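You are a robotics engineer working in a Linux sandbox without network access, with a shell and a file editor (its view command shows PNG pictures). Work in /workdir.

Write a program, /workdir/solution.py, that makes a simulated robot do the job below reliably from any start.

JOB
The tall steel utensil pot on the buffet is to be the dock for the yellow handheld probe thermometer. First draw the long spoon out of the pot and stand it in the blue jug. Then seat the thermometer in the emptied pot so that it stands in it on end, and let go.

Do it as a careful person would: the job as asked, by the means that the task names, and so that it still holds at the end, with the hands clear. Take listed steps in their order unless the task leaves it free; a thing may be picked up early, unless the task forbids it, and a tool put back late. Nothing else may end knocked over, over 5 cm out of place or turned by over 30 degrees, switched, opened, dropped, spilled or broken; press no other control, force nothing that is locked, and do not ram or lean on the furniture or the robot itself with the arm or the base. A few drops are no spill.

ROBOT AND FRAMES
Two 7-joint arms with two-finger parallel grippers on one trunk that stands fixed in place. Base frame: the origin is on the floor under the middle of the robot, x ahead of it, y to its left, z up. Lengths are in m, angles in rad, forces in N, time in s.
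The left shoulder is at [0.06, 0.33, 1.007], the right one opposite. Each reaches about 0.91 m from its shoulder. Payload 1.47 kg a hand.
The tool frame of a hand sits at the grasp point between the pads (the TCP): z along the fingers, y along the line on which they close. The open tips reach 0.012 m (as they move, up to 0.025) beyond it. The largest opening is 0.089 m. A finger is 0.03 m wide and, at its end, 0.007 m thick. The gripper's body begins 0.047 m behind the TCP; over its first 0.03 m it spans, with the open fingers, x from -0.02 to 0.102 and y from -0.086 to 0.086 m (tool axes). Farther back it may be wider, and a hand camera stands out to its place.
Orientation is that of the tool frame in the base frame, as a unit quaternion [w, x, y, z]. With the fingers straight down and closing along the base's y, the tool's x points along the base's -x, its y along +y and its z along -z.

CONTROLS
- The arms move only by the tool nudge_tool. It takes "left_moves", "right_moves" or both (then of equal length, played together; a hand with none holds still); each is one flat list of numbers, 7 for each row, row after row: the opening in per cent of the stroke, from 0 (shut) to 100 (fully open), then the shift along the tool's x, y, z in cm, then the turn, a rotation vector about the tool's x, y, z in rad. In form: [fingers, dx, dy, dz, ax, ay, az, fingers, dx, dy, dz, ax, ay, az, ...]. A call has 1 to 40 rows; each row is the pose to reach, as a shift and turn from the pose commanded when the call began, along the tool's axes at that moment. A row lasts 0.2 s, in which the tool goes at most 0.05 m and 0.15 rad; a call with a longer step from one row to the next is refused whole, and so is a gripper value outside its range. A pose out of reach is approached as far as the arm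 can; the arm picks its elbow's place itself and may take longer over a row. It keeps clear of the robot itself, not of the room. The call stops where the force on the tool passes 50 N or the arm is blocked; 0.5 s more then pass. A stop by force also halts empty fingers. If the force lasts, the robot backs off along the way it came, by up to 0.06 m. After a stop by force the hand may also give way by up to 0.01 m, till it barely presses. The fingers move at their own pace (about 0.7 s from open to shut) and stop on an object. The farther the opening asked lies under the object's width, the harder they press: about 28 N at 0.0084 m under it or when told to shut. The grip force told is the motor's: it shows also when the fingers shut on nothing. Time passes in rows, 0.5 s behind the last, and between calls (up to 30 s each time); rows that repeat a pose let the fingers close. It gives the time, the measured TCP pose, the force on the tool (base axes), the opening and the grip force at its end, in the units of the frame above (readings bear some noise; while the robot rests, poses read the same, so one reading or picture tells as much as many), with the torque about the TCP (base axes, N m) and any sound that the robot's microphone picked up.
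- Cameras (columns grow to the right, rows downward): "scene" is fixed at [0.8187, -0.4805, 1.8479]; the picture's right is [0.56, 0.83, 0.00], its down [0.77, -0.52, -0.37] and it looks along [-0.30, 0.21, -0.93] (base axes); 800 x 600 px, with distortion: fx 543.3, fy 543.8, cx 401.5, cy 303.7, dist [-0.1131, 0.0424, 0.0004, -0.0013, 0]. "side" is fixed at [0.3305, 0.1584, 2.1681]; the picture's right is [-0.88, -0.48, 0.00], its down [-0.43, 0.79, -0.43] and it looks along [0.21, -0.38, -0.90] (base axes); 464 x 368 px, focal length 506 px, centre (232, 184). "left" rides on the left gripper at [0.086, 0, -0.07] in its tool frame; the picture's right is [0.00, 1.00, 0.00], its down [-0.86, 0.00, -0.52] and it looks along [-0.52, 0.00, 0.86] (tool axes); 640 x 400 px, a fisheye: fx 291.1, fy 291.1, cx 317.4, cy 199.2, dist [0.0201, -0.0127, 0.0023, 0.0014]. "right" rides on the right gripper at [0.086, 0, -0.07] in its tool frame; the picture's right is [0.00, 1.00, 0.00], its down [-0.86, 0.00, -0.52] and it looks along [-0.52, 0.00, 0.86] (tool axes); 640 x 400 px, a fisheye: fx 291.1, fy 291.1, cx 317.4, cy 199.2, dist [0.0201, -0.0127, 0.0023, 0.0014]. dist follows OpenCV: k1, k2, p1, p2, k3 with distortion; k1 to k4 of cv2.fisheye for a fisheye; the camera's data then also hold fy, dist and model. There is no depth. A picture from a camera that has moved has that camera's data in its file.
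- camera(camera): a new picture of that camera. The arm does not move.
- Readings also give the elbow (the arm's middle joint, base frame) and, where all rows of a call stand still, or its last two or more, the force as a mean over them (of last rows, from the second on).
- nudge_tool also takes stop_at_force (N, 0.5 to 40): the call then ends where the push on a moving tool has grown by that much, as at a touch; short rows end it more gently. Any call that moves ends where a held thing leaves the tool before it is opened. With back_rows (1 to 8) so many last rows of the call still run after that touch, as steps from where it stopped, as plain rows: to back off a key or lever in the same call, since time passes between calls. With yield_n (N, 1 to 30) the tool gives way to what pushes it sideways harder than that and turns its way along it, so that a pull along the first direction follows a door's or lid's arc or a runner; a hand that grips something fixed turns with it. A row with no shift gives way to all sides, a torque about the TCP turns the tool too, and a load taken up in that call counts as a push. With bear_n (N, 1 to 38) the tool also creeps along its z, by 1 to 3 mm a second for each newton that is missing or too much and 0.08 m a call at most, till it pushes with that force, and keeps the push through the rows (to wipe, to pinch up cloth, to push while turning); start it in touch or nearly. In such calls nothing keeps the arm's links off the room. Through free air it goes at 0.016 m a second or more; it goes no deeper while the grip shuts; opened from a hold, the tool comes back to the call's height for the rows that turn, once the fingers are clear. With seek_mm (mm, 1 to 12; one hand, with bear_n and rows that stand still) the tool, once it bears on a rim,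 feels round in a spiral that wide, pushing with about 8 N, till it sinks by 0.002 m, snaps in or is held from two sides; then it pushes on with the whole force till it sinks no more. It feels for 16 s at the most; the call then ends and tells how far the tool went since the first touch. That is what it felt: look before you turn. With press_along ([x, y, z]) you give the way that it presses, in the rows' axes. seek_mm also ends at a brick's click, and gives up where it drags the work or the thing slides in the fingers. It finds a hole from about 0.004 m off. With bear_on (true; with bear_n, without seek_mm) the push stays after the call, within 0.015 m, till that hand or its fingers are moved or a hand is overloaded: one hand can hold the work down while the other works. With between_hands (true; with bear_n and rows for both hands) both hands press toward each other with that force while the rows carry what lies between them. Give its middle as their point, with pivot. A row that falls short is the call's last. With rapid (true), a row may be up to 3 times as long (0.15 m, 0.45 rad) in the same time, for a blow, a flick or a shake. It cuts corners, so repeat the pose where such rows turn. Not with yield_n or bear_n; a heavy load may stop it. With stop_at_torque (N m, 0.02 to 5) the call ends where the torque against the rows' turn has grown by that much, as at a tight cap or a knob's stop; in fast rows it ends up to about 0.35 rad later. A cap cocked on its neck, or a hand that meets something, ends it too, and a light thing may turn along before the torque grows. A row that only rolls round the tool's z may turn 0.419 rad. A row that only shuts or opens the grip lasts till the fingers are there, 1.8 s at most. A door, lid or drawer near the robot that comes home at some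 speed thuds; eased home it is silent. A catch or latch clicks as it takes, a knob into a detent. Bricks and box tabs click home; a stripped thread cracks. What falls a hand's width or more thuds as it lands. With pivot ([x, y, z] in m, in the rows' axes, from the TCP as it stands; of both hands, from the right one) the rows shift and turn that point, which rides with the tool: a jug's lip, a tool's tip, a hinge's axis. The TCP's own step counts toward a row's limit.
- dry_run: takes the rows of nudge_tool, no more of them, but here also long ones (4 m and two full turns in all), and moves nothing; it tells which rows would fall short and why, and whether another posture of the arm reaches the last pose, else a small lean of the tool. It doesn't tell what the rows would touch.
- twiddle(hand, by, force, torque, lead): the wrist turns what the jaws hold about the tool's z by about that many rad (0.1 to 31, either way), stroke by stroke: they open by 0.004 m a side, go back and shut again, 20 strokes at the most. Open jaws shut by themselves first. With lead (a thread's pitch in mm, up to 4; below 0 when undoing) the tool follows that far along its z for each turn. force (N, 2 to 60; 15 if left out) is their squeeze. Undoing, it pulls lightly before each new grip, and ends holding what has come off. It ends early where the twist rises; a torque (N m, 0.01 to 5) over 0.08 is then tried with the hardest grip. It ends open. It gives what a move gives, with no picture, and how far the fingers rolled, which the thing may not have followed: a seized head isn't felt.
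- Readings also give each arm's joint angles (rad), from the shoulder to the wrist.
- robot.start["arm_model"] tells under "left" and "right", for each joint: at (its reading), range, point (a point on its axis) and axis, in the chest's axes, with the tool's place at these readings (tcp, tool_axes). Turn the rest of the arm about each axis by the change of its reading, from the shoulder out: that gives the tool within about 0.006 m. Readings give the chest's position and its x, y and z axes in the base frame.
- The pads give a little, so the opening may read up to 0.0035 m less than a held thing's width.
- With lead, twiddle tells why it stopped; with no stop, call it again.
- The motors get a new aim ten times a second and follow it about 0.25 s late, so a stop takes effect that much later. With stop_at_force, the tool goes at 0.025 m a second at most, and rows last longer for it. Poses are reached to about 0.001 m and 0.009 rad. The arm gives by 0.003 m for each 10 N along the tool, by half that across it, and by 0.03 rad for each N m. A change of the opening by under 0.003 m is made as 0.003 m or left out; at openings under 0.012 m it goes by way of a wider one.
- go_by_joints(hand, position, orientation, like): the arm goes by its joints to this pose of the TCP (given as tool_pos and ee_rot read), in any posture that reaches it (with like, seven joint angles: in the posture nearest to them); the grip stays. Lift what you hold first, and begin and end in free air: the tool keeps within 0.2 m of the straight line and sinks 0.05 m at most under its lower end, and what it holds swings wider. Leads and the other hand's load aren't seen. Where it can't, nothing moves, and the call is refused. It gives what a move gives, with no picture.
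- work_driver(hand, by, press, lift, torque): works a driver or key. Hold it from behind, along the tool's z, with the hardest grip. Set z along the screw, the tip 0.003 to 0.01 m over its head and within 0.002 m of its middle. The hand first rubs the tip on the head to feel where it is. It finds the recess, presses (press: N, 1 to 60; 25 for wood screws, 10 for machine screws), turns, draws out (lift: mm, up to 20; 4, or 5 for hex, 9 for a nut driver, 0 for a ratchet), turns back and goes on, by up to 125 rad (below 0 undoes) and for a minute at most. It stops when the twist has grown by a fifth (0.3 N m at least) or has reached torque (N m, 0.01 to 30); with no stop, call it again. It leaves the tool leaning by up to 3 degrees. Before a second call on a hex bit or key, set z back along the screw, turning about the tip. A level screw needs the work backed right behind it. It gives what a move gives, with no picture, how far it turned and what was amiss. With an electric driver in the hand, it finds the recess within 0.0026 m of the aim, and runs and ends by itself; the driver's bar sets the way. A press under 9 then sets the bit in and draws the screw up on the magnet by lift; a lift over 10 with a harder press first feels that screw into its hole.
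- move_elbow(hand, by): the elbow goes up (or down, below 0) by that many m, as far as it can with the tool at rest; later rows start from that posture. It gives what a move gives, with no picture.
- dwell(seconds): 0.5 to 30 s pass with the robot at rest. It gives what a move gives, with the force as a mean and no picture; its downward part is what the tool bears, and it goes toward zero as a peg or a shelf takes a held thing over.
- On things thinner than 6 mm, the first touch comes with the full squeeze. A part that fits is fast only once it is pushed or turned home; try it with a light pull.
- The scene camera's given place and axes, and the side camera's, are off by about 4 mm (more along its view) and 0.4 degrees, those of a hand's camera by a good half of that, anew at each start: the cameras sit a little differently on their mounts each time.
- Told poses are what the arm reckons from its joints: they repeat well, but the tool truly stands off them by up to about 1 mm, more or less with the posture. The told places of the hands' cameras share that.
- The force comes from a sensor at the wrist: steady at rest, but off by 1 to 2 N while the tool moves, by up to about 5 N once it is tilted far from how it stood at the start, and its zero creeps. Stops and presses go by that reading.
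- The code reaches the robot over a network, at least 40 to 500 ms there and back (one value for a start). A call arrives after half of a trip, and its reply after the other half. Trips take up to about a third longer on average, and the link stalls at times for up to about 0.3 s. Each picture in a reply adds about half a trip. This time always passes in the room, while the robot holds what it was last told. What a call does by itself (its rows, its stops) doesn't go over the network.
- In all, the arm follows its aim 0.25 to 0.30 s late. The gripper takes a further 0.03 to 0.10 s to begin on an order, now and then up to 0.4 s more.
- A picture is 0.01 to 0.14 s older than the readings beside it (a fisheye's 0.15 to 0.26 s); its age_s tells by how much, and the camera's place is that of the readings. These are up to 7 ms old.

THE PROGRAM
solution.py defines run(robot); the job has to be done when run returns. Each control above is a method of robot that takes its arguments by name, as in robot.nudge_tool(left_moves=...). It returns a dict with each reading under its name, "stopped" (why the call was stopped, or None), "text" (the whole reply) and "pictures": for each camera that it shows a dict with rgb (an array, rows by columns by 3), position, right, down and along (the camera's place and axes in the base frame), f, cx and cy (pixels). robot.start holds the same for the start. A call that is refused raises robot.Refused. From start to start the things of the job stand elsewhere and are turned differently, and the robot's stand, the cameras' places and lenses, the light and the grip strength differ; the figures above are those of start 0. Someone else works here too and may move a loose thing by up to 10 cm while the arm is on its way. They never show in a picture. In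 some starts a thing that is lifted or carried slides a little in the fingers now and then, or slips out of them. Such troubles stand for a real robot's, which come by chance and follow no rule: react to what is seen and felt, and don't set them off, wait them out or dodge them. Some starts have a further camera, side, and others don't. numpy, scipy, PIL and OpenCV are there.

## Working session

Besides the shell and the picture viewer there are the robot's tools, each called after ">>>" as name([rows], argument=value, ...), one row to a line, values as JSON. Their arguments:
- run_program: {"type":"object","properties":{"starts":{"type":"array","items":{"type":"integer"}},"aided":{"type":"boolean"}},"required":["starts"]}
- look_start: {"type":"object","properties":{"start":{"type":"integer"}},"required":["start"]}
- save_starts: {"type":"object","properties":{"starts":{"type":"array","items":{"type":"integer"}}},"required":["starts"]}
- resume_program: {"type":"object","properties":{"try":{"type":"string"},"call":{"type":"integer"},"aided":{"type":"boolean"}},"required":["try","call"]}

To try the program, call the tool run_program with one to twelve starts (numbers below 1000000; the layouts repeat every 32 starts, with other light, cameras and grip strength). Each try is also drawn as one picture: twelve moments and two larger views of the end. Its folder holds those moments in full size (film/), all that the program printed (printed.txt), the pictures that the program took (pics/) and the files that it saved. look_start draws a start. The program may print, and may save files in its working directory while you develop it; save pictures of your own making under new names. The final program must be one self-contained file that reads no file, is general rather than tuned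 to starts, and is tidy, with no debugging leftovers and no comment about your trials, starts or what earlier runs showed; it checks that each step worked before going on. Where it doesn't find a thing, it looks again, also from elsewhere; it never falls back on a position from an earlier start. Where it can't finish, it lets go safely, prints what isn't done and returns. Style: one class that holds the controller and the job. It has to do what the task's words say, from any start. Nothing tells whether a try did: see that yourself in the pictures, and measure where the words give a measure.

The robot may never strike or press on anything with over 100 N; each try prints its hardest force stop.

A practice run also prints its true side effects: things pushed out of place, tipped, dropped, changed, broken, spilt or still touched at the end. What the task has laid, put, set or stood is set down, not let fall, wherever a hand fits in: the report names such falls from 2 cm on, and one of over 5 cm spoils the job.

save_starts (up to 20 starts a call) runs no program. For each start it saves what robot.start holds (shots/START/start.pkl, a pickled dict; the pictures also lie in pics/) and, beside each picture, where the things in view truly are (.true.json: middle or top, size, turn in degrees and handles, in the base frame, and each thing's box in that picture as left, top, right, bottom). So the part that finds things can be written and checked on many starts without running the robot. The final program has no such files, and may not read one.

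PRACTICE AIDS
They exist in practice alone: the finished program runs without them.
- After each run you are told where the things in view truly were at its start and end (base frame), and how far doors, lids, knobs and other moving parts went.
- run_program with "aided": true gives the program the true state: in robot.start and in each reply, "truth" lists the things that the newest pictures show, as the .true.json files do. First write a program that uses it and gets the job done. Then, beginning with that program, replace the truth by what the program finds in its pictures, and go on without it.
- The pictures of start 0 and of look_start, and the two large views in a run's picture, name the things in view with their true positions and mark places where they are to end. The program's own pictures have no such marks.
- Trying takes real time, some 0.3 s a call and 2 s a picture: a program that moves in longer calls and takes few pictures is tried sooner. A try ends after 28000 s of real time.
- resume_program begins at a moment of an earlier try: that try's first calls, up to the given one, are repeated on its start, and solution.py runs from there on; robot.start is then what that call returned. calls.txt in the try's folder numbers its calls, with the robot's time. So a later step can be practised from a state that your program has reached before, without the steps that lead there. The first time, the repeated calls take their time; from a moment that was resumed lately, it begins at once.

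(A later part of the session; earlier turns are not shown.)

```bash
cd /workdir && sed -n 640,1000p solution.py
```

```text
        Where the arm would have to stretch too far for that, the top leans back as much as needed.
        """
        for back in np.arange(0, 25, 2) * DEG:
            axes = frame(azimuth, self.seat[3] - lean + back)
            point = foot - axes @ self.seat[:3]
            if overreach(point, axes) < 0.006:
                break
        return point, axes

    def grasp(self, foot, axis, thinnest, thickest):
        """Shuts the fingers on a thing and notes how it sits in them."""
        opening = self.opening
        self.set_opening(0.0)
        if not thinnest < self.state["right_finger_gap"] < thickest:
            self.set_opening(max(opening, 0.045))
            raise RuntimeError("the fingers missed their grip")
        point, axes = self.pose()
        self.holds = True
        self.seat = np.append((foot - point) @ axes, np.arctan2(axes[:, 0] @ axis, -axes[:, 2] @ axis))
        self.home = foot, azimuth_of(axes), self.seat[3] - pitch_of(axes)

    def release(self):
        self.holds = False
        self.set_opening(min(self.state["right_finger_gap"] + 0.022, STROKE))
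        point, axes = self.pose()
        self.move(point - 0.07 * axes[:, 2], axes, step=0.015)

    # Looking

    def look(self, camera="right"):
        if camera == "right":
            self.command("dwell", seconds=0.5)  # The picture lags, so the hand has to be at rest.
        return self.robot.camera(camera=camera)["pictures"][camera]

    def look_past_load(self):
        """A picture from the hand, which also tells whether a held thermometer has slid in the fingers."""
        pic = self.look()
        if self.holds and self.across:
            self.seat = refit_seat(pic, self.pose(), self.seat, self.across)
        return pic

    def search(self):
        """Yields the pictures of all cameras, with the hand at one lookout after another."""
        for lookout in LOOKOUTS:
            self.go_to_lookout(lookout)
            yield [self.look(camera) for camera in ["right"] + self.fixed_cameras]

    def go_to_lookout(self, lookout):
        self.travel(at_height(SHOULDER + 0.40 * heading(lookout), 1.30), lookout, 35 * DEG)

    def guesses(self, vessel):
        """Yields places where a vessel may stand, starting with where it was seen last."""
        if vessel in self.vessels:
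            yield self.vessels[vessel]
        for pics in self.search():
            rims = [rim for pic in pics for rim in find_rims(pic, vessel, BUFFET) if rim[0] > 0.3]
            support = [sum(score ** 2 for score, other in rims if apart(other, centre) < 0.03)
                       for _, centre in rims]
            if rims:
                yield rims[np.argmax(support)][1]

    def locate(self, vessel):
        """Measures a vessel's rim from nearby. Returns its centre and the azimuth to work from."""
        for guess in self.guesses(vessel):
            azimuth = self.facing(guess)
            stands = placed(LOADED_STANDS if self.holds else EMPTY_STANDS, guess, azimuth)
            self.travel(stands[apart(stands, self.pose()[0]).argmin()], azimuth, 38 * DEG)
            rims = find_rims(self.look_past_load(), vessel, around(guess, 0.17))
            if rims and rims[0][0] > 0.43:
                if vessel not in self.vessels or apart(self.vessels[vessel], rims[0][1]) > 0.007:
                    self.vessels[vessel] = rims[0][1]  # Otherwise the finer measure from above holds.
                return self.vessels[vessel], self.facing(self.vessels[vessel])
        raise RuntimeError(f"the {vessel} was not found")

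    def facing(self, centre):
        """The azimuth that leaves the arm at ease at a vessel and clear of the spoon in the jug."""
        straight = bearing(centre - SHOULDER)
        azimuths = straight + np.arange(-20, 91, 2) * DEG
        wrists = centre - 0.28 * heading(azimuths)
        stretch = apart(wrists, SHOULDER)
        cost = abs(azimuths - straight - 15 * DEG) + 60 * abs(stretch - np.clip(stretch, 0.27, 0.555))
        if self.spoon_top is not None:
            arm = np.vstack([np.linspace(SHOULDER, wrists, 20), np.linspace(wrists, (wrists + centre) / 2, 8)])
            cost += 15 * np.maximum(0.14 - apart(arm, self.spoon_top).min(0), 0)
        return azimuths[cost.argmin()]

    def inspect(self, vessel):
        """Pictures down into a vessel, which also give a finer measure of its place."""
        self.locate(vessel)
        pics, centres = zip(*[self.look_into(vessel, *view) for view in STEEP_VIEWS])
        self.vessels[vessel] = np.mean(centres, 0)
        return list(pics)

    def look_into(self, vessel, back, roll):
        """A picture of a vessel that the hand is near, and the centre of the rim that it shows."""
        centre = self.vessels[vessel]
        azimuth = self.facing(centre)
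        stand = placed(np.array([[-self.viewpoint - back, -0.14 * np.tan(roll), 0]]), centre, azimuth)[0]
        axes = turn(roll * heading(azimuth)) @ frame(azimuth, 42 * DEG)
        self.move(*within_reach(at_height(stand, CLEAR_Z + 0.04), axes))
        pic = self.look()
        rims = find_rims(pic, vessel, around(centre, 0.08))
        if not rims or rims[0][0] < 0.3 or apart(rims[0][1], centre) > 0.012:
            raise RuntimeError(f"the {vessel} is no longer where it was seen")
        return pic, rims[0][1]

    def spoon_in_jug(self):
        """Whether the spoon is seen standing in the jug. Notes its top, to keep the arm off it."""
        spoon = find_standing_spoon(self.inspect("jug"), "jug", self.vessels["jug"], least_score=0.31)
        if spoon:
            self.spoon_top = spoon[0] + SPOON_LENGTH * spoon[1]
        return bool(spoon)

    def over_vessel(self):
        """Whether the view between the knuckles falls into a vessel rather than on the bare buffet."""
        point, axes = self.pose()
        window = level((-0.003, 0.003, -0.003, 0.003), -0.028, 0.001) @ axes.T + point
        return shows(self.look(), "wood", window).mean() < 0.7

    def survey_thermometer(self):
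        """The lie of the thermometer and maps of the clutter around it, or None if it is not seen."""
        pot_wall = self.vessels["pot"] + 0.055 * heading(np.arange(0, 360, 15) * DEG)
        for pics in self.search():
            for guess in filter(None, (find_lying_thermometer([pic], BUFFET) for pic in pics)):
                azimuth = bearing(guess[0] - SHOULDER)
                over = SHOULDER + max(apart(guess[0], SHOULDER) - 0.03, 0.30) * heading(azimuth)
                views = []
                for aside in (0.12, -0.12, 0.0):
                    eye = at_height(over + aside * heading(azimuth + np.pi / 2), CLEAR_Z + 0.07)
                    self.travel(eye, azimuth, 22 * DEG)
                    views.append(self.look())
                lie = find_lying_thermometer(views, around(guess[0], 0.2))
                if lie:
                    return lie, map_clutter(views, lie, np.vstack([pot_wall, self.spoon_top]))
        return None

    # Moving

    def pose(self, hand="right"):
        w, x, y, z = self.state[hand + "_ee_rot"]
        return np.array(self.state[hand + "_tool_pos"]), Rotation.from_quat([x, y, z, w]).as_matrix()

    def command(self, control, **arguments):
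        """Calls a control, keeps its readings and checks that a held thing is still held."""
        self.state = getattr(self.robot, control)(**arguments)
        stopped = self.state["stopped"] or ""
        if self.holds and ("left the tool" in stopped or self.state["right_finger_gap"] < 0.001):
            self.holds = False
            raise RuntimeError("the held thing slipped out of the fingers")
        return stopped

    def set_opening(self, opening):
        self.opening = opening
        self.command("nudge_tool", right_moves=[100 * opening / STROKE, 0, 0, 0, 0, 0, 0] * 2)

    def follow(self, poses, step=0.04, guard=None, hand="right"):
        """Moves through the poses by `step` a row. Tells whether a touch of `guard` N stopped it."""
        path = [self.pose(hand)]
        for point, axes in poses:
            start, start_axes = path[-1]
            swivel = Rotation.from_matrix(axes @ start_axes.T).as_rotvec()
            count = int(max(np.linalg.norm(point - start), 0.3 * np.linalg.norm(swivel)) / step) + 1
            path += [(start + k * (point - start), turn(k * swivel) @ start_axes)
                     for k in np.arange(1, count + 1) / count]
        options = {"stop_at_force": guard} if guard else {}
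        for first in range(1, len(path), 40):
            leg = path[first:first + 40]
            start, start_axes = self.pose(hand)
            rows = [[100 * self.opening / STROKE, *(100 * (point - start) @ start_axes),
                     *Rotation.from_matrix(start_axes.T @ axes).as_rotvec()] for point, axes in leg]
            stopped = self.command("nudge_tool", **{hand + "_moves": np.ravel(rows).tolist()}, **options)
            if guard and "force" in stopped:
                return True
            if stopped or np.linalg.norm(self.pose(hand)[0] - leg[-1][0]) > 0.025:
                raise RuntimeError(stopped or "the arm fell short of a pose")
        return False

    def move(self, point, axes, step=0.04, guard=None):
        return self.follow([(point, axes)], step, guard)

    def close_in(self, point, axes):
        """Moves gently to a pose among the things and checks that it got there."""
        self.move(point, axes, step=0.01, guard=4)
        if np.linalg.norm(self.pose()[0] - point) > 0.008:
            raise RuntimeError("the hand did not get to its grip")

    def touch_down(self, point, axes):
        """Lowers the held thing until it meets its support twice at the same height."""
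        height = np.inf
        for _ in range(TRIES):
            if not self.move(point, axes, step=0.002, guard=2):
                break
            if height - self.pose()[0][2] < 0.002:
                return
            height = self.pose()[0][2]
        raise RuntimeError("the held thing met no support")

    def rise(self):
        """Lifts the hand, and what it holds, above the things on the buffet."""
        point, axes = self.pose()
        lowest = point[2] + (axes[2] @ self.seat[:3] if self.holds else -0.05)
        if lowest < CLEAR_Z - 0.005:
            self.follow([within_reach(point + k * (CLEAR_Z - lowest) * UP, axes) for k in (0.3, 0.6, 1.0)],
                        step=0.025 if self.holds else 0.04)

    def travel(self, point, azimuth, pitch):
        """Goes to a pose high over the buffet; a held thing sets the height and the pitch."""
        self.rise()
        if self.holds:
            self.carry(point, azimuth)
            return
        if self.opening < STROKE:
            self.set_opening(STROKE)
        self.swing(*within_reach(point, frame(azimuth, pitch)))

    def swing(self, point, axes):
        """Takes the empty hand through free air to a pose, in a posture with the elbow up."""
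        arm = bearing(point - FLANGE * axes[:, 2] - SHOULDER)
        roll = np.clip(wrap(arm - azimuth_of(axes)), -2.7, 2.7)
        orientation = np.roll(Rotation.from_matrix(axes).as_quat(), 1)
        stopped = self.command("go_by_joints", hand="right", position=point.tolist(),
                               orientation=orientation.tolist(),
                               like=[float(arm), -0.3, 0.0, 1.6, 0.0, 1.3, float(roll)])
        if stopped:
            raise RuntimeError(stopped)

    def carry(self, point, azimuth):
        """Carries the held thing above everything and brings it plumb, turning the way the wrist can."""
        start, axes = self.pose()
        unwound = bearing(start - SHOULDER) - self.state["right_joint angles"][6]
        straight = bearing(point - SHOULDER)
        first = np.array([unwound + wrap(azimuth_of(axes) - unwound), pitch_of(axes)])
        last = np.array([straight + wrap(azimuth - straight), self.seat[3]])
        poses = []
        for k in np.arange(1, 9) / 8:  # The turn leads, so that the thing hangs before it passes over others.
            axes = frame(*(first + k * (last - first)))
            height = CLEAR_Z - axes[2] @ self.seat[:3]
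            poses.append(within_reach(at_height(start + k * k * (point - start), height), axes))
        self.follow(poses, step=0.03)
        if self.state["right_elbow"][2] < 1.2:
            self.command("move_elbow", hand="right", by=0.15)


def run(robot):
    Job(robot).run()
```

>>> run_program(starts=[128,129,130,131,132,133,134,135,136,138,139,140])

```text
start 128: the program ran to its end; ended at 298 s after 168 calls; force stops 0; side effects: none; picture: runs/037_start128/film.png
truly, at the start (base frame, m): long spoon middle [0.845, -0.312, 1.02], turned 61.0 degrees; spare jug top [0.592, -0.151, 0.905], turned 174.0 degrees; probe thermometer middle [0.417, -0.415, 0.909], turned 140.0 degrees; utensil pot top [0.828, -0.343, 0.904], turned 41.0 degrees; thermometer button middle [0.482, -0.47, 0.921], slid to -0.0 (shut 0.0, open 0.003); bread tongs middle [0.556, -0.542, 0.907], turned -5.0 degrees; bread tongs arm middle [0.561, -0.523, 0.907], turned to -0.0 degrees (shut 0.0, open 14.0); jam pouch middle [0.591, -0.388, 0.977], turned -96.0 degrees; jam pouch middle [0.643, -0.388, 0.977], turned -96.0 degrees; margarine tub lid middle [0.468, 0.019, 0.961], turned -66.0 degrees; cheese slice middle [0.349, 0.039, 0.927], turned 66.0 degrees; banana bread piece middle [0.577, -0.69, 0.925], turned -131.0 degrees; cream cheese tub lid middle [0.468, 0.114, 0.981], turned -75.0 degrees; wooden caddy middle [0.641, -0.388, 0.93], turned -90.0 degrees; cheese slice middle [0.349, 0.059, 0.924], turned 40.0 degrees; cheese slice middle [0.351, 0.037, 0.918], turned -12.0 degrees
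truly, at the end (base frame, m): long spoon middle [0.621, -0.133, 1.02], turned 33.0 degrees; spare jug top [0.592, -0.151, 0.905], turned 174.0 degrees; probe thermometer middle [0.859, -0.331, 1.013], turned -150.0 degrees; utensil pot top [0.83, -0.342, 0.904], turned 39.0 degrees; cream cheese tub lid middle [0.468, 0.114, 0.981], turned -75.0 degrees; enamel jug middle [0.615, -0.153, 0.975], turned 174.0 degrees; jam pouch middle [0.591, -0.388, 0.977], turned -96.0 degrees; napkin wad middle [0.384, 0.456, 0.983], turned -90.0 degrees; cheese slice middle [0.349, 0.059, 0.924], turned 40.0 degrees; jam pouch middle [0.643, -0.388, 0.977], turned -96.0 degrees; cream cheese tub middle [0.468, 0.114, 0.943], turned -75.0 degrees; napkin wad middle [0.384, 0.473, 0.98], turned -90.0 degrees; cheese slice middle [0.349, 0.039, 0.927], turned 66.0 degrees; cheese slice middle [0.361, 0.05, 0.921], turned 14.0 degrees; cheese slice middle [0.347, 0.057, 0.915], turned -38.0 degrees; cheese slice middle [0.36, 0.054, 0.912], turned -64.0 degrees
truly, parts that move: thermometer button slides from 0 (shut) to 3 (open) mm: -0 at the start, -0 to -0 on the way, -0 at the end; bread tongs arm turns from 0 (shut) to 14 (open) degrees: -0 at the start, -0 to -0 on the way, -0 at the end; bread box lid turns from 0 (shut) to 88 (open) degrees: -0 at the start, -0 to -0 on the way, -0 at the end; toaster browning dial turns from 0 (shut) to 250 (open) degrees: 100 at the start, 100 to 100 on the way, 100 at the end; toaster cancel button slides from 0 (shut) to 2 (open) mm: -0 at the start, -0 to -0 on the way, -0 at the end; toaster lever slides from 0 (shut) to 76 (open) mm: -0 at the start, -0 to -0 on the way, -0 at the end

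start 129: the program ran to its end; ended at 251 s after 153 calls; force stops 0; side effects: none; picture: runs/037_start129/film.png
truly, at the start (base frame, m): long spoon middle [0.806, -0.244, 1.02], turned 115.0 degrees; spare jug top [0.504, -0.021, 0.905], turned 20.0 degrees; probe thermometer middle [0.335, -0.378, 0.909], turned 97.0 degrees; utensil pot top [0.821, -0.276, 0.904], turned 95.0 degrees; enamel jug middle [0.483, -0.029, 0.975], turned 20.0 degrees; cheese slice middle [0.349, 0.189, 0.927], turned 66.0 degrees; margarine tub lid middle [0.468, 0.169, 0.961], turned -66.0 degrees; cheese slice middle [0.351, 0.187, 0.918], turned -12.0 degrees; cheese slice middle [0.361, 0.2, 0.921], turned 14.0 degrees; cheese slice middle [0.349, 0.209, 0.924], turned 40.0 degrees; cheese slice middle [0.353, 0.187, 0.909], turned -90.0 degrees; cheese slice middle [0.347, 0.207, 0.915], turned -38.0 degrees; cheese slice middle [0.36, 0.204, 0.912], turned -64.0 degrees; margarine tub middle [0.468, 0.169, 0.933], turned -66.0 degrees; cheese platter middle [0.408, 0.204, 0.908], turned -90.0 degrees; cream cheese tub lid middle [0.468, 0.264, 0.981], turned -75.0 degrees
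truly, at the end (base frame, m): long spoon middle [0.526, 0.01, 1.02], turned 170.0 degrees; spare jug top [0.504, -0.021, 0.905], turned 20.0 degrees; probe thermometer middle [0.859, -0.268, 1.013], turned 173.0 degrees; utensil pot top [0.828, -0.277, 0.904], turned 103.0 degrees; cream cheese tub lid middle [0.468, 0.264, 0.981], turned -75.0 degrees; jam pouch middle [0.591, -0.238, 0.977], turned -96.0 degrees; cheese slice middle [0.349, 0.189, 0.927], turned 66.0 degrees; cheese slice middle [0.349, 0.209, 0.924], turned 40.0 degrees; margarine tub lid middle [0.468, 0.169, 0.961], turned -66.0 degrees; cheese slice middle [0.361, 0.2, 0.921], turned 14.0 degrees; cheese slice middle [0.351, 0.187, 0.918], turned -12.0 degrees; cheese slice middle [0.347, 0.207, 0.915], turned -38.0 degrees; jam pouch middle [0.643, -0.238, 0.977], turned -96.0 degrees; cheese slice middle [0.36, 0.204, 0.912], turned -64.0 degrees; cheese slice middle [0.353, 0.187, 0.909], turned -90.0 degrees; cream cheese tub middle [0.468, 0.264, 0.943], turned -75.0 degrees
truly, parts that move: thermometer button slides from 0 (shut) to 3 (open) mm: -0 at the start, -0 to -0 on the way, -0 at the end; bread box lid turns from 0 (shut) to 88 (open) degrees: -0 at the start, -0 to -0 on the way, -0 at the end; bread tongs arm turns from 0 (shut) to 14 (open) degrees: -0 at the start, -0 to -0 on the way, -0 at the end; toaster lever slides from 0 (shut) to 76 (open) mm: -0 at the start, -0 to -0 on the way, -0 at the end; toaster browning dial turns from 0 (shut) to 250 (open) degrees: 100 at the start, 100 to 100 on the way, 100 at the end; toaster cancel button slides from 0 (shut) to 2 (open) mm: -0 at the start, -0 to -0 on the way, -0 at the end; toaster oven temperature dial turns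 from 0 (shut) to 270 (open) degrees: -0 at the start, -0 to -0 on the way, -0 at the end; toaster oven timer dial turns from 0 (shut) to 270 (open) degrees: -0 at the start, -0 to -0 on the way, -0 at the end

start 130: the program ran to its end; ended at 178 s after 129 calls; force stops 0; side effects: none; picture: runs/037_start130/film.png
truly, at the start (base frame, m): long spoon middle [0.661, -0.108, 1.02], turned 139.0 degrees; spare jug top [0.446, -0.118, 0.905], turned -9.0 degrees; probe thermometer middle [0.361, -0.422, 0.909], turned -113.0 degrees; utensil pot top [0.687, -0.131, 0.904], turned 119.0 degrees; margarine tub lid middle [0.468, 0.069, 0.961], turned -66.0 degrees; cream cheese tub lid middle [0.468, 0.164, 0.981], turned -75.0 degrees; cheese slice middle [0.349, 0.089, 0.927], turned 66.0 degrees; enamel jug middle [0.423, -0.115, 0.975], turned -9.0 degrees; margarine tub middle [0.468, 0.069, 0.933], turned -66.0 degrees; cheese slice middle [0.361, 0.1, 0.921], turned 14.0 degrees; cheese slice middle [0.349, 0.109, 0.924], turned 40.0 degrees; cheese slice middle [0.351, 0.087, 0.918], turned -12.0 degrees; cheese slice middle [0.347, 0.107, 0.915], turned -38.0 degrees; cheese slice middle [0.36, 0.104, 0.912], turned -64.0 degrees; cheese slice middle [0.353, 0.087, 0.909], turned -90.0 degrees; cream cheese tub middle [0.468, 0.164, 0.943], turned -75.0 degrees
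truly, at the end (base frame, m): long spoon middle [0.463, -0.087, 1.021], turned -116.0 degrees; spare jug top [0.446, -0.118, 0.905], turned -9.0 degrees; probe thermometer middle [0.716, -0.114, 1.014], turned -152.0 degrees; utensil pot top [0.687, -0.131, 0.904], turned 119.0 degrees; thermometer button middle [0.711, -0.117, 1.099], slid to -0.0 (shut 0.0, open 0.003); enamel jug middle [0.423, -0.115, 0.975], turned -9.0 degrees; cream cheese tub lid middle [0.468, 0.164, 0.981], turned -75.0 degrees; jam pouch middle [0.591, -0.339, 0.977], turned -96.0 degrees; cheese slice middle [0.349, 0.109, 0.924], turned 40.0 degrees; cheese slice middle [0.349, 0.089, 0.927], turned 66.0 degrees; jam pouch middle [0.643, -0.339, 0.977], turned -96.0 degrees; cheese slice middle [0.361, 0.1, 0.921], turned 14.0 degrees; cheese slice middle [0.347, 0.107, 0.915], turned -38.0 degrees; cream cheese tub middle [0.468, 0.164, 0.943], turned -75.0 degrees; cheese slice middle [0.351, 0.087, 0.918], turned -12.0 degrees; margarine tub lid middle [0.468, 0.069, 0.961], turned -66.0 degrees
truly, parts that move: thermometer button slides from 0 (shut) to 3 (open) mm: -0 at the start, -0 to -0 on the way, -0 at the end; toaster lever slides from 0 (shut) to 76 (open) mm: -0 at the start, -0 to -0 on the way, -0 at the end; toaster browning dial turns from 0 (shut) to 250 (open) degrees: 100 at the start, 100 to 100 on the way, 100 at the end; bread tongs arm turns from 0 (shut) to 14 (open) degrees: -0 at the start, -0 to -0 on the way, -0 at the end; toaster cancel button slides from 0 (shut) to 2 (open) mm: -0 at the start, -0 to -0 on the way, -0 at the end

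start 131: the program ran to its end; ended at 222 s after 129 calls; force stops 0; side effects: none; picture: runs/037_start131/film.png
truly, at the start (base frame, m): long spoon middle [0.62, -0.175, 1.02], turned -134.0 degrees; spare jug top [0.395, -0.062, 0.905], turned 6.0 degrees; probe thermometer middle [0.428, -0.326, 0.909], turned -40.0 degrees; utensil pot top [0.644, -0.15, 0.904], turned -154.0 degrees; enamel jug middle [0.372, -0.064, 0.975], turned 6.0 degrees; margarine tub lid middle [0.468, 0.119, 0.961], turned -66.0 degrees; margarine tub middle [0.468, 0.119, 0.933], turned -66.0 degrees; cheese slice middle [0.349, 0.139, 0.927], turned 66.0 degrees; cream cheese tub lid middle [0.468, 0.214, 0.981], turned -75.0 degrees; cheese slice middle [0.351, 0.137, 0.918], turned -12.0 degrees; cheese slice middle [0.361, 0.15, 0.921], turned 14.0 degrees; cheese slice middle [0.349, 0.159, 0.924], turned 40.0 degrees; bread tongs middle [0.556, -0.442, 0.907], turned -5.0 degrees; cheese slice middle [0.353, 0.137, 0.909], turned -90.0 degrees; cheese slice middle [0.36, 0.154, 0.912], turned -64.0 degrees; cheese slice middle [0.347, 0.157, 0.915], turned -38.0 degrees
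truly, at the end (base frame, m): long spoon middle [0.406, -0.027, 1.02], turned -103.0 degrees; spare jug top [0.399, -0.06, 0.905], turned 11.0 degrees; probe thermometer middle [0.637, -0.145, 1.002], turned 26.0 degrees; utensil pot top [0.644, -0.15, 0.904], turned -155.0 degrees; thermometer button middle [0.592, -0.164, 1.073], slid to -0.0 (shut 0.0, open 0.003); cream cheese tub lid middle [0.468, 0.214, 0.981], turned -75.0 degrees; jam pouch middle [0.591, -0.289, 0.977], turned -96.0 degrees; cheese slice middle [0.349, 0.159, 0.924], turned 40.0 degrees; cheese slice middle [0.349, 0.139, 0.927], turned 66.0 degrees; cheese slice middle [0.361, 0.15, 0.921], turned 14.0 degrees; margarine tub lid middle [0.468, 0.119, 0.961], turned -66.0 degrees; cheese slice middle [0.347, 0.157, 0.915], turned -38.0 degrees; jam pouch middle [0.643, -0.289, 0.977], turned -96.0 degrees; cheese slice middle [0.351, 0.137, 0.918], turned -12.0 degrees; enamel jug middle [0.376, -0.065, 0.975], turned 11.0 degrees; cheese slice middle [0.36, 0.154, 0.912], turned -64.0 degrees
truly, parts that move: bread tongs arm turns from 0 (shut) to 14 (open) degrees: -0 at the start, -0 to -0 on the way, -0 at the end; thermometer button slides from 0 (shut) to 3 (open) mm: -0 at the start, -0 to -0 on the way, -0 at the end; toaster cancel button slides from 0 (shut) to 2 (open) mm: -0 at the start, -0 to -0 on the way, -0 at the end; toaster lever slides from 0 (shut) to 76 (open) mm: -0 at the start, -0 to -0 on the way, -0 at the end; toaster browning dial turns from 0 (shut) to 250 (open) degrees: 100 at the start, 100 to 100 on the way, 100 at the end

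start 132: the program ran to its end; ended at 217 s after 149 calls; force stops 0; side effects: none; picture: runs/037_start132/film.png
truly, at the start (base frame, m): long spoon middle [0.859, -0.121, 1.02], turned 16.0 degrees; spare jug top [0.515, -0.11, 0.905], turned -178.0 degrees; probe thermometer middle [0.344, -0.467, 0.909], turned -92.0 degrees; utensil pot top [0.825, -0.131, 0.904], turned -4.0 degrees; thermometer button middle [0.347, -0.382, 0.921], slid to -0.0 (shut 0.0, open 0.003); jam pouch middle [0.591, -0.238, 0.977], turned -96.0 degrees; enamel jug middle [0.538, -0.109, 0.975], turned -178.0 degrees; bread tongs middle [0.556, -0.392, 0.907], turned -5.0 degrees; bread tongs arm middle [0.561, -0.373, 0.907], turned to -0.0 degrees (shut 0.0, open 14.0); margarine tub lid middle [0.468, 0.169, 0.961], turned -66.0 degrees; jam pouch middle [0.643, -0.238, 0.977], turned -96.0 degrees; cheese slice middle [0.349, 0.189, 0.927], turned 66.0 degrees; cheese slice middle [0.351, 0.187, 0.918], turned -12.0 degrees; cheese slice middle [0.361, 0.2, 0.921], turned 14.0 degrees; cheese slice middle [0.349, 0.209, 0.924], turned 40.0 degrees; wooden caddy middle [0.641, -0.238, 0.93], turned -90.0 degrees
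truly, at the end (base frame, m): long spoon middle [0.535, -0.088, 1.017], turned 47.0 degrees; spare jug top [0.515, -0.11, 0.905], turned -178.0 degrees; probe thermometer middle [0.856, -0.115, 1.014], turned -151.0 degrees; utensil pot top [0.828, -0.13, 0.904], turned -1.0 degrees; cream cheese tub lid middle [0.468, 0.264, 0.981], turned -75.0 degrees; jam pouch middle [0.591, -0.238, 0.977], turned -96.0 degrees; enamel jug middle [0.538, -0.109, 0.975], turned -178.0 degrees; cheese slice middle [0.349, 0.189, 0.927], turned 66.0 degrees; cheese slice middle [0.349, 0.209, 0.924], turned 40.0 degrees; margarine tub lid middle [0.468, 0.169, 0.961], turned -66.0 degrees; cheese slice middle [0.361, 0.2, 0.921], turned 14.0 degrees; cheese slice middle [0.351, 0.187, 0.918], turned -12.0 degrees; cheese slice middle [0.347, 0.207, 0.915], turned -38.0 degrees; cheese slice middle [0.36, 0.204, 0.912], turned -64.0 degrees; jam pouch middle [0.643, -0.238, 0.977], turned -96.0 degrees; cheese slice middle [0.353, 0.187, 0.909], turned -90.0 degrees
truly, parts that move: thermometer button slides from 0 (shut) to 3 (open) mm: -0 at the start, -0 to -0 on the way, -0 at the end; bread tongs arm turns from 0 (shut) to 14 (open) degrees: -0 at the start, -0 to -0 on the way, -0 at the end; toaster browning dial turns from 0 (shut) to 250 (open) degrees: 100 at the start, 100 to 100 on the way, 100 at the end; toaster cancel button slides from 0 (shut) to 2 (open) mm: -0 at the start, -0 to -0 on the way, -0 at the end; toaster lever slides from 0 (shut) to 76 (open) mm: -0 at the start, -0 to -0 on the way, -0 at the end; bread box lid turns from 0 (shut) to 88 (open) degrees: -0 at the start, -0 to -0 on the way, -0 at the end; toaster oven temperature dial turns from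 0 (shut) to 270 (open) degrees: 0 at the start, 0 to 0 on the way, 0 at the end; toaster oven timer dial turns from 0 (shut) to 270 (open) degrees: -0 at the start, -0 to -0 on the way, -0 at the end

start 133: the program ran to its end; ended at 206 s after 129 calls; force stops 0; side effects: none; picture: runs/037_start133/film.png
truly, at the start (base frame, m): long spoon middle [0.781, -0.31, 1.02], turned -143.0 degrees; spare jug top [0.518, -0.107, 0.905], turned 122.0 degrees; probe thermometer middle [0.282, -0.49, 0.909], turned 91.0 degrees; utensil pot top [0.809, -0.289, 0.904], turned -163.0 degrees; margarine tub lid middle [0.418, 0.119, 0.961], turned -66.0 degrees; cheese slice middle [0.299, 0.139, 0.927], turned 66.0 degrees; margarine tub middle [0.418, 0.119, 0.933], turned -66.0 degrees; cheese slice middle [0.301, 0.137, 0.918], turned -12.0 degrees; cheese slice middle [0.311, 0.15, 0.921], turned 14.0 degrees; enamel jug middle [0.53, -0.126, 0.975], turned 122.0 degrees; cheese slice middle [0.299, 0.159, 0.924], turned 40.0 degrees; cheese slice middle [0.303, 0.137, 0.909], turned -90.0 degrees; cream cheese tub lid middle [0.418, 0.214, 0.981], turned -75.0 degrees; cheese slice middle [0.297, 0.157, 0.915], turned -38.0 degrees; cheese slice middle [0.31, 0.154, 0.912], turned -64.0 degrees; jam pouch middle [0.541, -0.288, 0.977], turned -96.0 degrees
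truly, at the end (base frame, m): long spoon middle [0.542, -0.08, 1.021], turned -133.0 degrees; spare jug top [0.518, -0.107, 0.905], turned 122.0 degrees; probe thermometer middle [0.838, -0.279, 1.013], turned -161.0 degrees; utensil pot top [0.81, -0.288, 0.904], turned -164.0 degrees; cream cheese tub lid middle [0.418, 0.214, 0.981], turned -75.0 degrees; jam pouch middle [0.541, -0.288, 0.977], turned -96.0 degrees; enamel jug middle [0.53, -0.126, 0.975], turned 122.0 degrees; jam pouch middle [0.593, -0.288, 0.977], turned -96.0 degrees; margarine tub lid middle [0.418, 0.119, 0.961], turned -66.0 degrees; cheese slice middle [0.299, 0.159, 0.924], turned 40.0 degrees; cheese slice middle [0.299, 0.139, 0.927], turned 66.0 degrees; cream cheese tub middle [0.418, 0.214, 0.943], turned -75.0 degrees; cheese slice middle [0.311, 0.15, 0.921], turned 14.0 degrees; cheese slice middle [0.297, 0.157, 0.915], turned -38.0 degrees; cheese slice middle [0.301, 0.137, 0.918], turned -12.0 degrees; jam pouch middle [0.645, -0.288, 0.977], turned -96.0 degrees
truly, parts that move: bread tongs arm turns from 0 (shut) to 14 (open) degrees: -0 at the start, -0 to -0 on the way, -0 at the end; thermometer button slides from 0 (shut) to 3 (open) mm: -0 at the start, -0 to -0 on the way, -0 at the end; bread box lid turns from 0 (shut) to 88 (open) degrees: -0 at the start, -0 to -0 on the way, -0 at the end; toaster lever slides from 0 (shut) to 76 (open) mm: -0 at the start, -0 to -0 on the way, -0 at the end; toaster browning dial turns from 0 (shut) to 250 (open) degrees: 100 at the start, 100 to 100 on the way, 100 at the end; toaster cancel button slides from 0 (shut) to 2 (open) mm: -0 at the start, -0 to -0 on the way, -0 at the end; toaster oven temperature dial turns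 from 0 (shut) to 270 (open) degrees: 0 at the start, 0 to 0 on the way, 0 at the end; toaster oven timer dial turns from 0 (shut) to 270 (open) degrees: -0 at the start, -0 to -0 on the way, -0 at the end

start 134: the program ran to its end; ended at 254 s after 168 calls; force stops 0; side effects: none; picture: runs/037_start134/film.png
truly, at the start (base frame, m): long spoon middle [0.822, -0.315, 1.02], turned 117.0 degrees; spare jug top [0.404, -0.343, 0.905], turned -158.0 degrees; probe thermometer middle [0.328, -0.552, 0.909], turned -84.0 degrees; enamel jug middle [0.425, -0.335, 0.975], turned -158.0 degrees; bread tongs middle [0.556, -0.492, 0.907], turned -5.0 degrees; thermometer button middle [0.319, -0.467, 0.921], slid to -0.0 (shut 0.0, open 0.003); bread tongs arm middle [0.561, -0.473, 0.907], turned to -0.0 degrees (shut 0.0, open 14.0); jam pouch middle [0.591, -0.339, 0.977], turned -96.0 degrees; cheese slice middle [0.349, 0.089, 0.927], turned 66.0 degrees; margarine tub lid middle [0.468, 0.069, 0.961], turned -66.0 degrees; cheese slice middle [0.351, 0.087, 0.918], turned -12.0 degrees; jam pouch middle [0.643, -0.339, 0.977], turned -96.0 degrees; cheese slice middle [0.361, 0.1, 0.921], turned 14.0 degrees; cheese slice middle [0.349, 0.109, 0.924], turned 40.0 degrees; cheese slice middle [0.353, 0.087, 0.909], turned -90.0 degrees; cheese slice middle [0.347, 0.107, 0.915], turned -38.0 degrees
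truly, at the end (base frame, m): long spoon middle [0.427, -0.314, 1.021], turned -132.0 degrees; spare jug top [0.404, -0.343, 0.905], turned -158.0 degrees; probe thermometer middle [0.862, -0.327, 1.013], turned -127.0 degrees; enamel jug middle [0.425, -0.335, 0.975], turned -158.0 degrees; cream cheese tub lid middle [0.468, 0.164, 0.981], turned -75.0 degrees; jam pouch middle [0.591, -0.339, 0.977], turned -96.0 degrees; cheese slice middle [0.349, 0.109, 0.924], turned 40.0 degrees; cheese slice middle [0.349, 0.089, 0.927], turned 66.0 degrees; jam pouch middle [0.643, -0.339, 0.977], turned -96.0 degrees; cheese slice middle [0.361, 0.1, 0.921], turned 14.0 degrees; cheese slice middle [0.347, 0.107, 0.915], turned -38.0 degrees; cream cheese tub middle [0.468, 0.164, 0.943], turned -75.0 degrees; cheese slice middle [0.351, 0.087, 0.918], turned -12.0 degrees; margarine tub lid middle [0.468, 0.069, 0.961], turned -66.0 degrees; cheese slice middle [0.36, 0.104, 0.912], turned -64.0 degrees; cheese slice middle [0.353, 0.087, 0.909], turned -90.0 degrees
truly, parts that move: thermometer button slides from 0 (shut) to 3 (open) mm: -0 at the start, -0 to -0 on the way, -0 at the end; bread tongs arm turns from 0 (shut) to 14 (open) degrees: -0 at the start, -0 to -0 on the way, -0 at the end; bread box lid turns from 0 (shut) to 88 (open) degrees: -0 at the start, -0 to -0 on the way, -0 at the end; toaster browning dial turns from 0 (shut) to 250 (open) degrees: 100 at the start, 100 to 100 on the way, 100 at the end; toaster cancel button slides from 0 (shut) to 2 (open) mm: -0 at the start, -0 to -0 on the way, -0 at the end; toaster oven temperature dial turns from 0 (shut) to 270 (open) degrees: 0 at the start, 0 to 0 on the way, 0 at the end

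start 135: the program ran to its end; ended at 189 s after 129 calls; force stops 0; side effects: none; picture: runs/037_start135/film.png
truly, at the start (base frame, m): long spoon middle [0.76, -0.126, 1.02], turned 99.0 degrees; spare jug top [0.568, -0.185, 0.905], turned 6.0 degrees; probe thermometer middle [0.45, -0.37, 0.909], turned 10.0 degrees; utensil pot top [0.766, -0.16, 0.904], turned 79.0 degrees; napkin wad middle [0.434, 0.506, 0.983], turned -90.0 degrees; napkin wad middle [0.434, 0.523, 0.98], turned -90.0 degrees; napkin wad middle [0.434, 0.54, 0.977], turned -90.0 degrees; napkin wad middle [0.434, 0.558, 0.974], turned -90.0 degrees; napkin holder middle [0.434, 0.532, 0.97], turned -90.0 degrees; thermometer button middle [0.366, -0.386, 0.921], slid to -0.0 (shut 0.0, open 0.003); enamel jug middle [0.545, -0.188, 0.975], turned 6.0 degrees; sugar sachet middle [0.579, 0.551, 0.972], turned -89.0 degrees; sugar sachet middle [0.579, 0.551, 0.967], turned -90.0 degrees; sugar sachet middle [0.579, 0.551, 0.962], turned -89.0 degrees; sugar sachet middle [0.579, 0.551, 0.957], turned -89.0 degrees; serving board middle [0.553, 0.34, 0.92], turned -90.0 degrees
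truly, at the end (base frame, m): long spoon middle [0.599, -0.166, 1.021], turned 30.0 degrees; spare jug top [0.568, -0.185, 0.905], turned 6.0 degrees; probe thermometer middle [0.787, -0.127, 1.014], turned -109.0 degrees; utensil pot top [0.767, -0.153, 0.904], turned 73.0 degrees; napkin wad middle [0.434, 0.506, 0.983], turned -90.0 degrees; napkin wad middle [0.434, 0.523, 0.98], turned -90.0 degrees; enamel jug middle [0.545, -0.187, 0.975], turned 6.0 degrees; napkin wad middle [0.434, 0.54, 0.977], turned -90.0 degrees; napkin wad middle [0.434, 0.558, 0.974], turned -90.0 degrees; napkin holder middle [0.434, 0.532, 0.97], turned -90.0 degrees; jam pouch middle [0.641, -0.339, 0.977], turned -96.0 degrees; thermometer button middle [0.783, -0.129, 1.099], slid to -0.0 (shut 0.0, open 0.003); jam pouch middle [0.693, -0.339, 0.977], turned -96.0 degrees; sugar sachet middle [0.579, 0.551, 0.972], turned -89.0 degrees; sugar sachet middle [0.579, 0.551, 0.967], turned -90.0 degrees
truly, parts that move: thermometer button slides from 0 (shut) to 3 (open) mm: -0 at the start, -0 to -0 on the way, -0 at the end; toaster cancel button slides from 0 (shut) to 2 (open) mm: -0 at the start, -0 to -0 on the way, -0 at the end; toaster lever slides from 0 (shut) to 76 (open) mm: -0 at the start, -0 to -0 on the way, -0 at the end; toaster browning dial turns from 0 (shut) to 250 (open) degrees: 100 at the start, 100 to 100 on the way, 100 at the end; bread tongs arm turns from 0 (shut) to 14 (open) degrees: -0 at the start, -0 to -0 on the way, -0 at the end

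start 136: the program ran to its end; ended at 254 s after 183 calls; force stops 0; side effects: none; picture: runs/037_start136/film.png
truly, at the start (base frame, m): long spoon middle [0.658, -0.138, 1.02], turned 136.0 degrees; spare jug top [0.46, -0.113, 0.905], turned 124.0 degrees; probe thermometer middle [0.351, -0.41, 0.909], turned 161.0 degrees; utensil pot top [0.683, -0.162, 0.904], turned 116.0 degrees; margarine tub lid middle [0.418, 0.069, 0.961], turned -66.0 degrees; cheese slice middle [0.299, 0.089, 0.927], turned 66.0 degrees; cream cheese tub lid middle [0.418, 0.164, 0.981], turned -75.0 degrees; cheese slice middle [0.311, 0.1, 0.921], turned 14.0 degrees; cheese slice middle [0.301, 0.087, 0.918], turned -12.0 degrees; cheese slice middle [0.299, 0.109, 0.924], turned 40.0 degrees; margarine tub middle [0.418, 0.069, 0.933], turned -66.0 degrees; cheese slice middle [0.297, 0.107, 0.915], turned -38.0 degrees; cheese slice middle [0.303, 0.087, 0.909], turned -90.0 degrees; cheese slice middle [0.31, 0.104, 0.912], turned -64.0 degrees; cheese platter middle [0.358, 0.104, 0.908], turned -90.0 degrees; cream cheese tub middle [0.418, 0.164, 0.943], turned -75.0 degrees
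truly, at the end (base frame, m): long spoon middle [0.478, -0.082, 1.021], turned -118.0 degrees; spare jug top [0.46, -0.113, 0.905], turned 124.0 degrees; probe thermometer middle [0.714, -0.146, 1.014], turned -155.0 degrees; utensil pot top [0.684, -0.162, 0.904], turned 118.0 degrees; thermometer button middle [0.709, -0.149, 1.099], slid to -0.0 (shut 0.0, open 0.003); cream cheese tub lid middle [0.418, 0.164, 0.981], turned -75.0 degrees; enamel jug middle [0.473, -0.132, 0.975], turned 124.0 degrees; jam pouch middle [0.541, -0.338, 0.977], turned -96.0 degrees; jam pouch middle [0.593, -0.338, 0.977], turned -96.0 degrees; cream cheese tub middle [0.418, 0.164, 0.943], turned -75.0 degrees; margarine tub lid middle [0.418, 0.069, 0.961], turned -66.0 degrees; cheese slice middle [0.299, 0.109, 0.924], turned 40.0 degrees; cheese slice middle [0.299, 0.089, 0.927], turned 66.0 degrees; cheese slice middle [0.311, 0.1, 0.921], turned 14.0 degrees; jam pouch middle [0.645, -0.338, 0.977], turned -96.0 degrees; cheese slice middle [0.297, 0.107, 0.915], turned -38.0 degrees
truly, parts that move: thermometer button slides from 0 (shut) to 3 (open) mm: -0 at the start, -0 to -0 on the way, -0 at the end; toaster lever slides from 0 (shut) to 76 (open) mm: -0 at the start, -0 to -0 on the way, -0 at the end; toaster cancel button slides from 0 (shut) to 2 (open) mm: -0 at the start, -0 to -0 on the way, -0 at the end; toaster browning dial turns from 0 (shut) to 250 (open) degrees: 100 at the start, 100 to 100 on the way, 100 at the end; bread tongs arm turns from 0 (shut) to 14 (open) degrees: -0 at the start, -0 to -0 on the way, -0 at the end; bread box lid turns from 0 (shut) to 88 (open) degrees: -0 at the start, -0 to -0 on the way, -0 at the end

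start 138: the program ran to its end; ended at 281 s after 195 calls; force stops 0; side effects: none; picture: runs/037_start138/film.png
truly, at the start (base frame, m): long spoon middle [0.668, -0.107, 1.02], turned -174.0 degrees; spare jug top [0.453, -0.207, 0.905], turned 12.0 degrees; probe thermometer middle [0.387, -0.416, 0.909], turned -173.0 degrees; utensil pot top [0.703, -0.103, 0.904], turned 166.0 degrees; napkin wad middle [0.384, 0.506, 0.983], turned -90.0 degrees; napkin wad middle [0.384, 0.523, 0.98], turned -90.0 degrees; napkin wad middle [0.384, 0.54, 0.977], turned -90.0 degrees; napkin wad middle [0.384, 0.558, 0.974], turned -90.0 degrees; napkin holder middle [0.384, 0.532, 0.97], turned -90.0 degrees; sugar sachet middle [0.529, 0.551, 0.972], turned -89.0 degrees; sugar sachet middle [0.529, 0.551, 0.967], turned -90.0 degrees; sugar sachet middle [0.529, 0.551, 0.962], turned -89.0 degrees; sugar sachet middle [0.529, 0.551, 0.957], turned -89.0 degrees; sugar sachet middle [0.575, 0.551, 0.972], turned -91.0 degrees; sugar sachet middle [0.575, 0.551, 0.967], turned -91.0 degrees; sugar sachet middle [0.575, 0.551, 0.962], turned -89.0 degrees
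truly, at the end (base frame, m): long spoon middle [0.474, -0.178, 1.021], turned -123.0 degrees; spare jug top [0.453, -0.207, 0.905], turned 12.0 degrees; probe thermometer middle [0.724, -0.078, 1.014], turned -129.0 degrees; utensil pot top [0.705, -0.103, 0.904], turned 167.0 degrees; napkin wad middle [0.384, 0.506, 0.983], turned -90.0 degrees; napkin wad middle [0.384, 0.523, 0.98], turned -90.0 degrees; enamel jug middle [0.431, -0.211, 0.975], turned 12.0 degrees; napkin wad middle [0.384, 0.54, 0.977], turned -90.0 degrees; napkin wad middle [0.384, 0.558, 0.974], turned -90.0 degrees; napkin holder middle [0.384, 0.532, 0.97], turned -90.0 degrees; jam pouch middle [0.591, -0.339, 0.977], turned -96.0 degrees; thermometer button middle [0.721, -0.083, 1.099], slid to -0.0 (shut 0.0, open 0.003); jam pouch middle [0.643, -0.339, 0.977], turned -96.0 degrees; sugar sachet middle [0.529, 0.551, 0.972], turned -89.0 degrees; sugar sachet middle [0.529, 0.551, 0.967], turned -90.0 degrees; sugar sachet middle [0.529, 0.551, 0.962], turned -89.0 degrees
truly, parts that move: thermometer button slides from 0 (shut) to 3 (open) mm: -0 at the start, -0 to -0 on the way, -0 at the end; toaster lever slides from 0 (shut) to 76 (open) mm: -0 at the start, -0 to -0 on the way, -0 at the end; toaster browning dial turns from 0 (shut) to 250 (open) degrees: 100 at the start, 100 to 100 on the way, 100 at the end; toaster cancel button slides from 0 (shut) to 2 (open) mm: -0 at the start, -0 to -0 on the way, -0 at the end; bread tongs arm turns from 0 (shut) to 14 (open) degrees: -0 at the start, -0 to -0 on the way, -0 at the end

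start 139: the program ran to its end; ended at 209 s after 149 calls; force stops 0; side effects: none; picture: runs/037_start139/film.png
truly, at the start (base frame, m): long spoon middle [0.64, -0.117, 1.02], turned -151.0 degrees; spare jug top [0.515, -0.069, 0.905], turned 4.0 degrees; probe thermometer middle [0.325, -0.359, 0.909], turned 55.0 degrees; utensil pot top [0.67, -0.1, 0.904], turned -171.0 degrees; margarine tub lid middle [0.418, 0.119, 0.961], turned -66.0 degrees; enamel jug middle [0.492, -0.071, 0.975], turned 4.0 degrees; margarine tub middle [0.418, 0.119, 0.933], turned -66.0 degrees; cream cheese tub lid middle [0.418, 0.214, 0.981], turned -75.0 degrees; cheese slice middle [0.299, 0.139, 0.927], turned 66.0 degrees; cheese slice middle [0.301, 0.137, 0.918], turned -12.0 degrees; cheese slice middle [0.311, 0.15, 0.921], turned 14.0 degrees; cheese slice middle [0.299, 0.159, 0.924], turned 40.0 degrees; cheese slice middle [0.303, 0.137, 0.909], turned -90.0 degrees; cheese platter middle [0.358, 0.154, 0.908], turned -90.0 degrees; cheese slice middle [0.31, 0.154, 0.912], turned -64.0 degrees; cheese slice middle [0.297, 0.157, 0.915], turned -38.0 degrees
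truly, at the end (base frame, m): long spoon middle [0.539, -0.043, 1.021], turned -132.0 degrees; spare jug top [0.515, -0.069, 0.905], turned 4.0 degrees; probe thermometer middle [0.698, -0.082, 1.014], turned -149.0 degrees; utensil pot top [0.671, -0.1, 0.904], turned -170.0 degrees; cream cheese tub lid middle [0.418, 0.214, 0.981], turned -75.0 degrees; jam pouch middle [0.541, -0.288, 0.977], turned -96.0 degrees; thermometer button middle [0.694, -0.086, 1.099], slid to -0.0 (shut 0.0, open 0.003); jam pouch middle [0.593, -0.288, 0.977], turned -96.0 degrees; margarine tub lid middle [0.418, 0.119, 0.961], turned -66.0 degrees; cheese slice middle [0.299, 0.159, 0.924], turned 40.0 degrees; cheese slice middle [0.299, 0.139, 0.927], turned 66.0 degrees; cream cheese tub middle [0.418, 0.214, 0.943], turned -75.0 degrees; cheese slice middle [0.311, 0.15, 0.921], turned 14.0 degrees; cheese slice middle [0.297, 0.157, 0.915], turned -38.0 degrees; enamel jug middle [0.492, -0.071, 0.975], turned 4.0 degrees; cheese slice middle [0.301, 0.137, 0.918], turned -12.0 degrees
truly, parts that move: thermometer button slides from 0 (shut) to 3 (open) mm: -0 at the start, -0 to -0 on the way, -0 at the end; toaster lever slides from 0 (shut) to 76 (open) mm: -0 at the start, -0 to -0 on the way, -0 at the end; toaster browning dial turns from 0 (shut) to 250 (open) degrees: 100 at the start, 100 to 100 on the way, 100 at the end; toaster cancel button slides from 0 (shut) to 2 (open) mm: -0 at the start, -0 to -0 on the way, -0 at the end; bread tongs arm turns from 0 (shut) to 14 (open) degrees: -0 at the start, -0 to -0 on the way, -0 at the end; toaster oven temperature dial turns from 0 (shut) to 270 (open) degrees: -0 at the start, -0 to -0 on the way, -0 at the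 end; bread box lid turns from 0 (shut) to 88 (open) degrees: -0 at the start, -0 to -0 on the way, -0 at the end

start 140: the program ran to its end; ended at 208 s after 153 calls; force stops 0; side effects: none; picture: runs/037_start140/film.png
truly, at the start (base frame, m): long spoon middle [0.811, -0.17, 1.02], turned 30.0 degrees; spare jug top [0.526, -0.108, 0.905], turned 82.0 degrees; probe thermometer middle [0.444, -0.328, 0.909], turned 64.0 degrees; utensil pot top [0.781, -0.188, 0.904], turned 10.0 degrees; thermometer button middle [0.407, -0.405, 0.921], slid to -0.0 (shut 0.0, open 0.003); jam pouch middle [0.591, -0.338, 0.977], turned -96.0 degrees; cheese slice middle [0.349, 0.089, 0.927], turned 66.0 degrees; margarine tub lid middle [0.468, 0.069, 0.961], turned -66.0 degrees; bread tongs middle [0.556, -0.492, 0.907], turned -5.0 degrees; cheese slice middle [0.349, 0.109, 0.924], turned 40.0 degrees; cheese slice middle [0.351, 0.087, 0.918], turned -12.0 degrees; bread tongs arm middle [0.561, -0.473, 0.907], turned to -0.0 degrees (shut 0.0, open 14.0); cheese slice middle [0.361, 0.1, 0.921], turned 14.0 degrees; cream cheese tub lid middle [0.468, 0.164, 0.981], turned -75.0 degrees; cheese slice middle [0.347, 0.107, 0.915], turned -38.0 degrees; cheese slice middle [0.353, 0.087, 0.909], turned -90.0 degrees
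truly, at the end (base frame, m): long spoon middle [0.55, -0.082, 1.021], turned 45.0 degrees; spare jug top [0.526, -0.108, 0.905], turned 82.0 degrees; probe thermometer middle [0.81, -0.173, 1.014], turned -152.0 degrees; utensil pot top [0.781, -0.188, 0.904], turned 10.0 degrees; cream cheese tub lid middle [0.468, 0.164, 0.981], turned -75.0 degrees; enamel jug middle [0.523, -0.131, 0.975], turned 82.0 degrees; jam pouch middle [0.591, -0.338, 0.977], turned -96.0 degrees; cheese slice middle [0.349, 0.109, 0.924], turned 40.0 degrees; cheese slice middle [0.349, 0.089, 0.927], turned 66.0 degrees; jam pouch middle [0.643, -0.338, 0.977], turned -96.0 degrees; cheese slice middle [0.361, 0.1, 0.921], turned 14.0 degrees; cheese slice middle [0.347, 0.107, 0.915], turned -38.0 degrees; cream cheese tub middle [0.468, 0.164, 0.943], turned -75.0 degrees; cheese slice middle [0.351, 0.087, 0.918], turned -12.0 degrees; margarine tub lid middle [0.468, 0.069, 0.961], turned -66.0 degrees; cheese slice middle [0.36, 0.104, 0.912], turned -64.0 degrees
truly, parts that move: thermometer button slides from 0 (shut) to 3 (open) mm: -0 at the start, -0 to -0 on the way, -0 at the end; bread tongs arm turns from 0 (shut) to 14 (open) degrees: -0 at the start, -0 to -0 on the way, -0 at the end; toaster lever slides from 0 (shut) to 76 (open) mm: -0 at the start, -0 to -0 on the way, -0 at the end; toaster browning dial turns from 0 (shut) to 250 (open) degrees: 100 at the start, 100 to 100 on the way, 100 at the end; toaster cancel button slides from 0 (shut) to 2 (open) mm: -0 at the start, -0 to -0 on the way, -0 at the end; bread box lid turns from 0 (shut) to 88 (open) degrees: -0 at the start, -0 to -0 on the way, -0 at the end
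```

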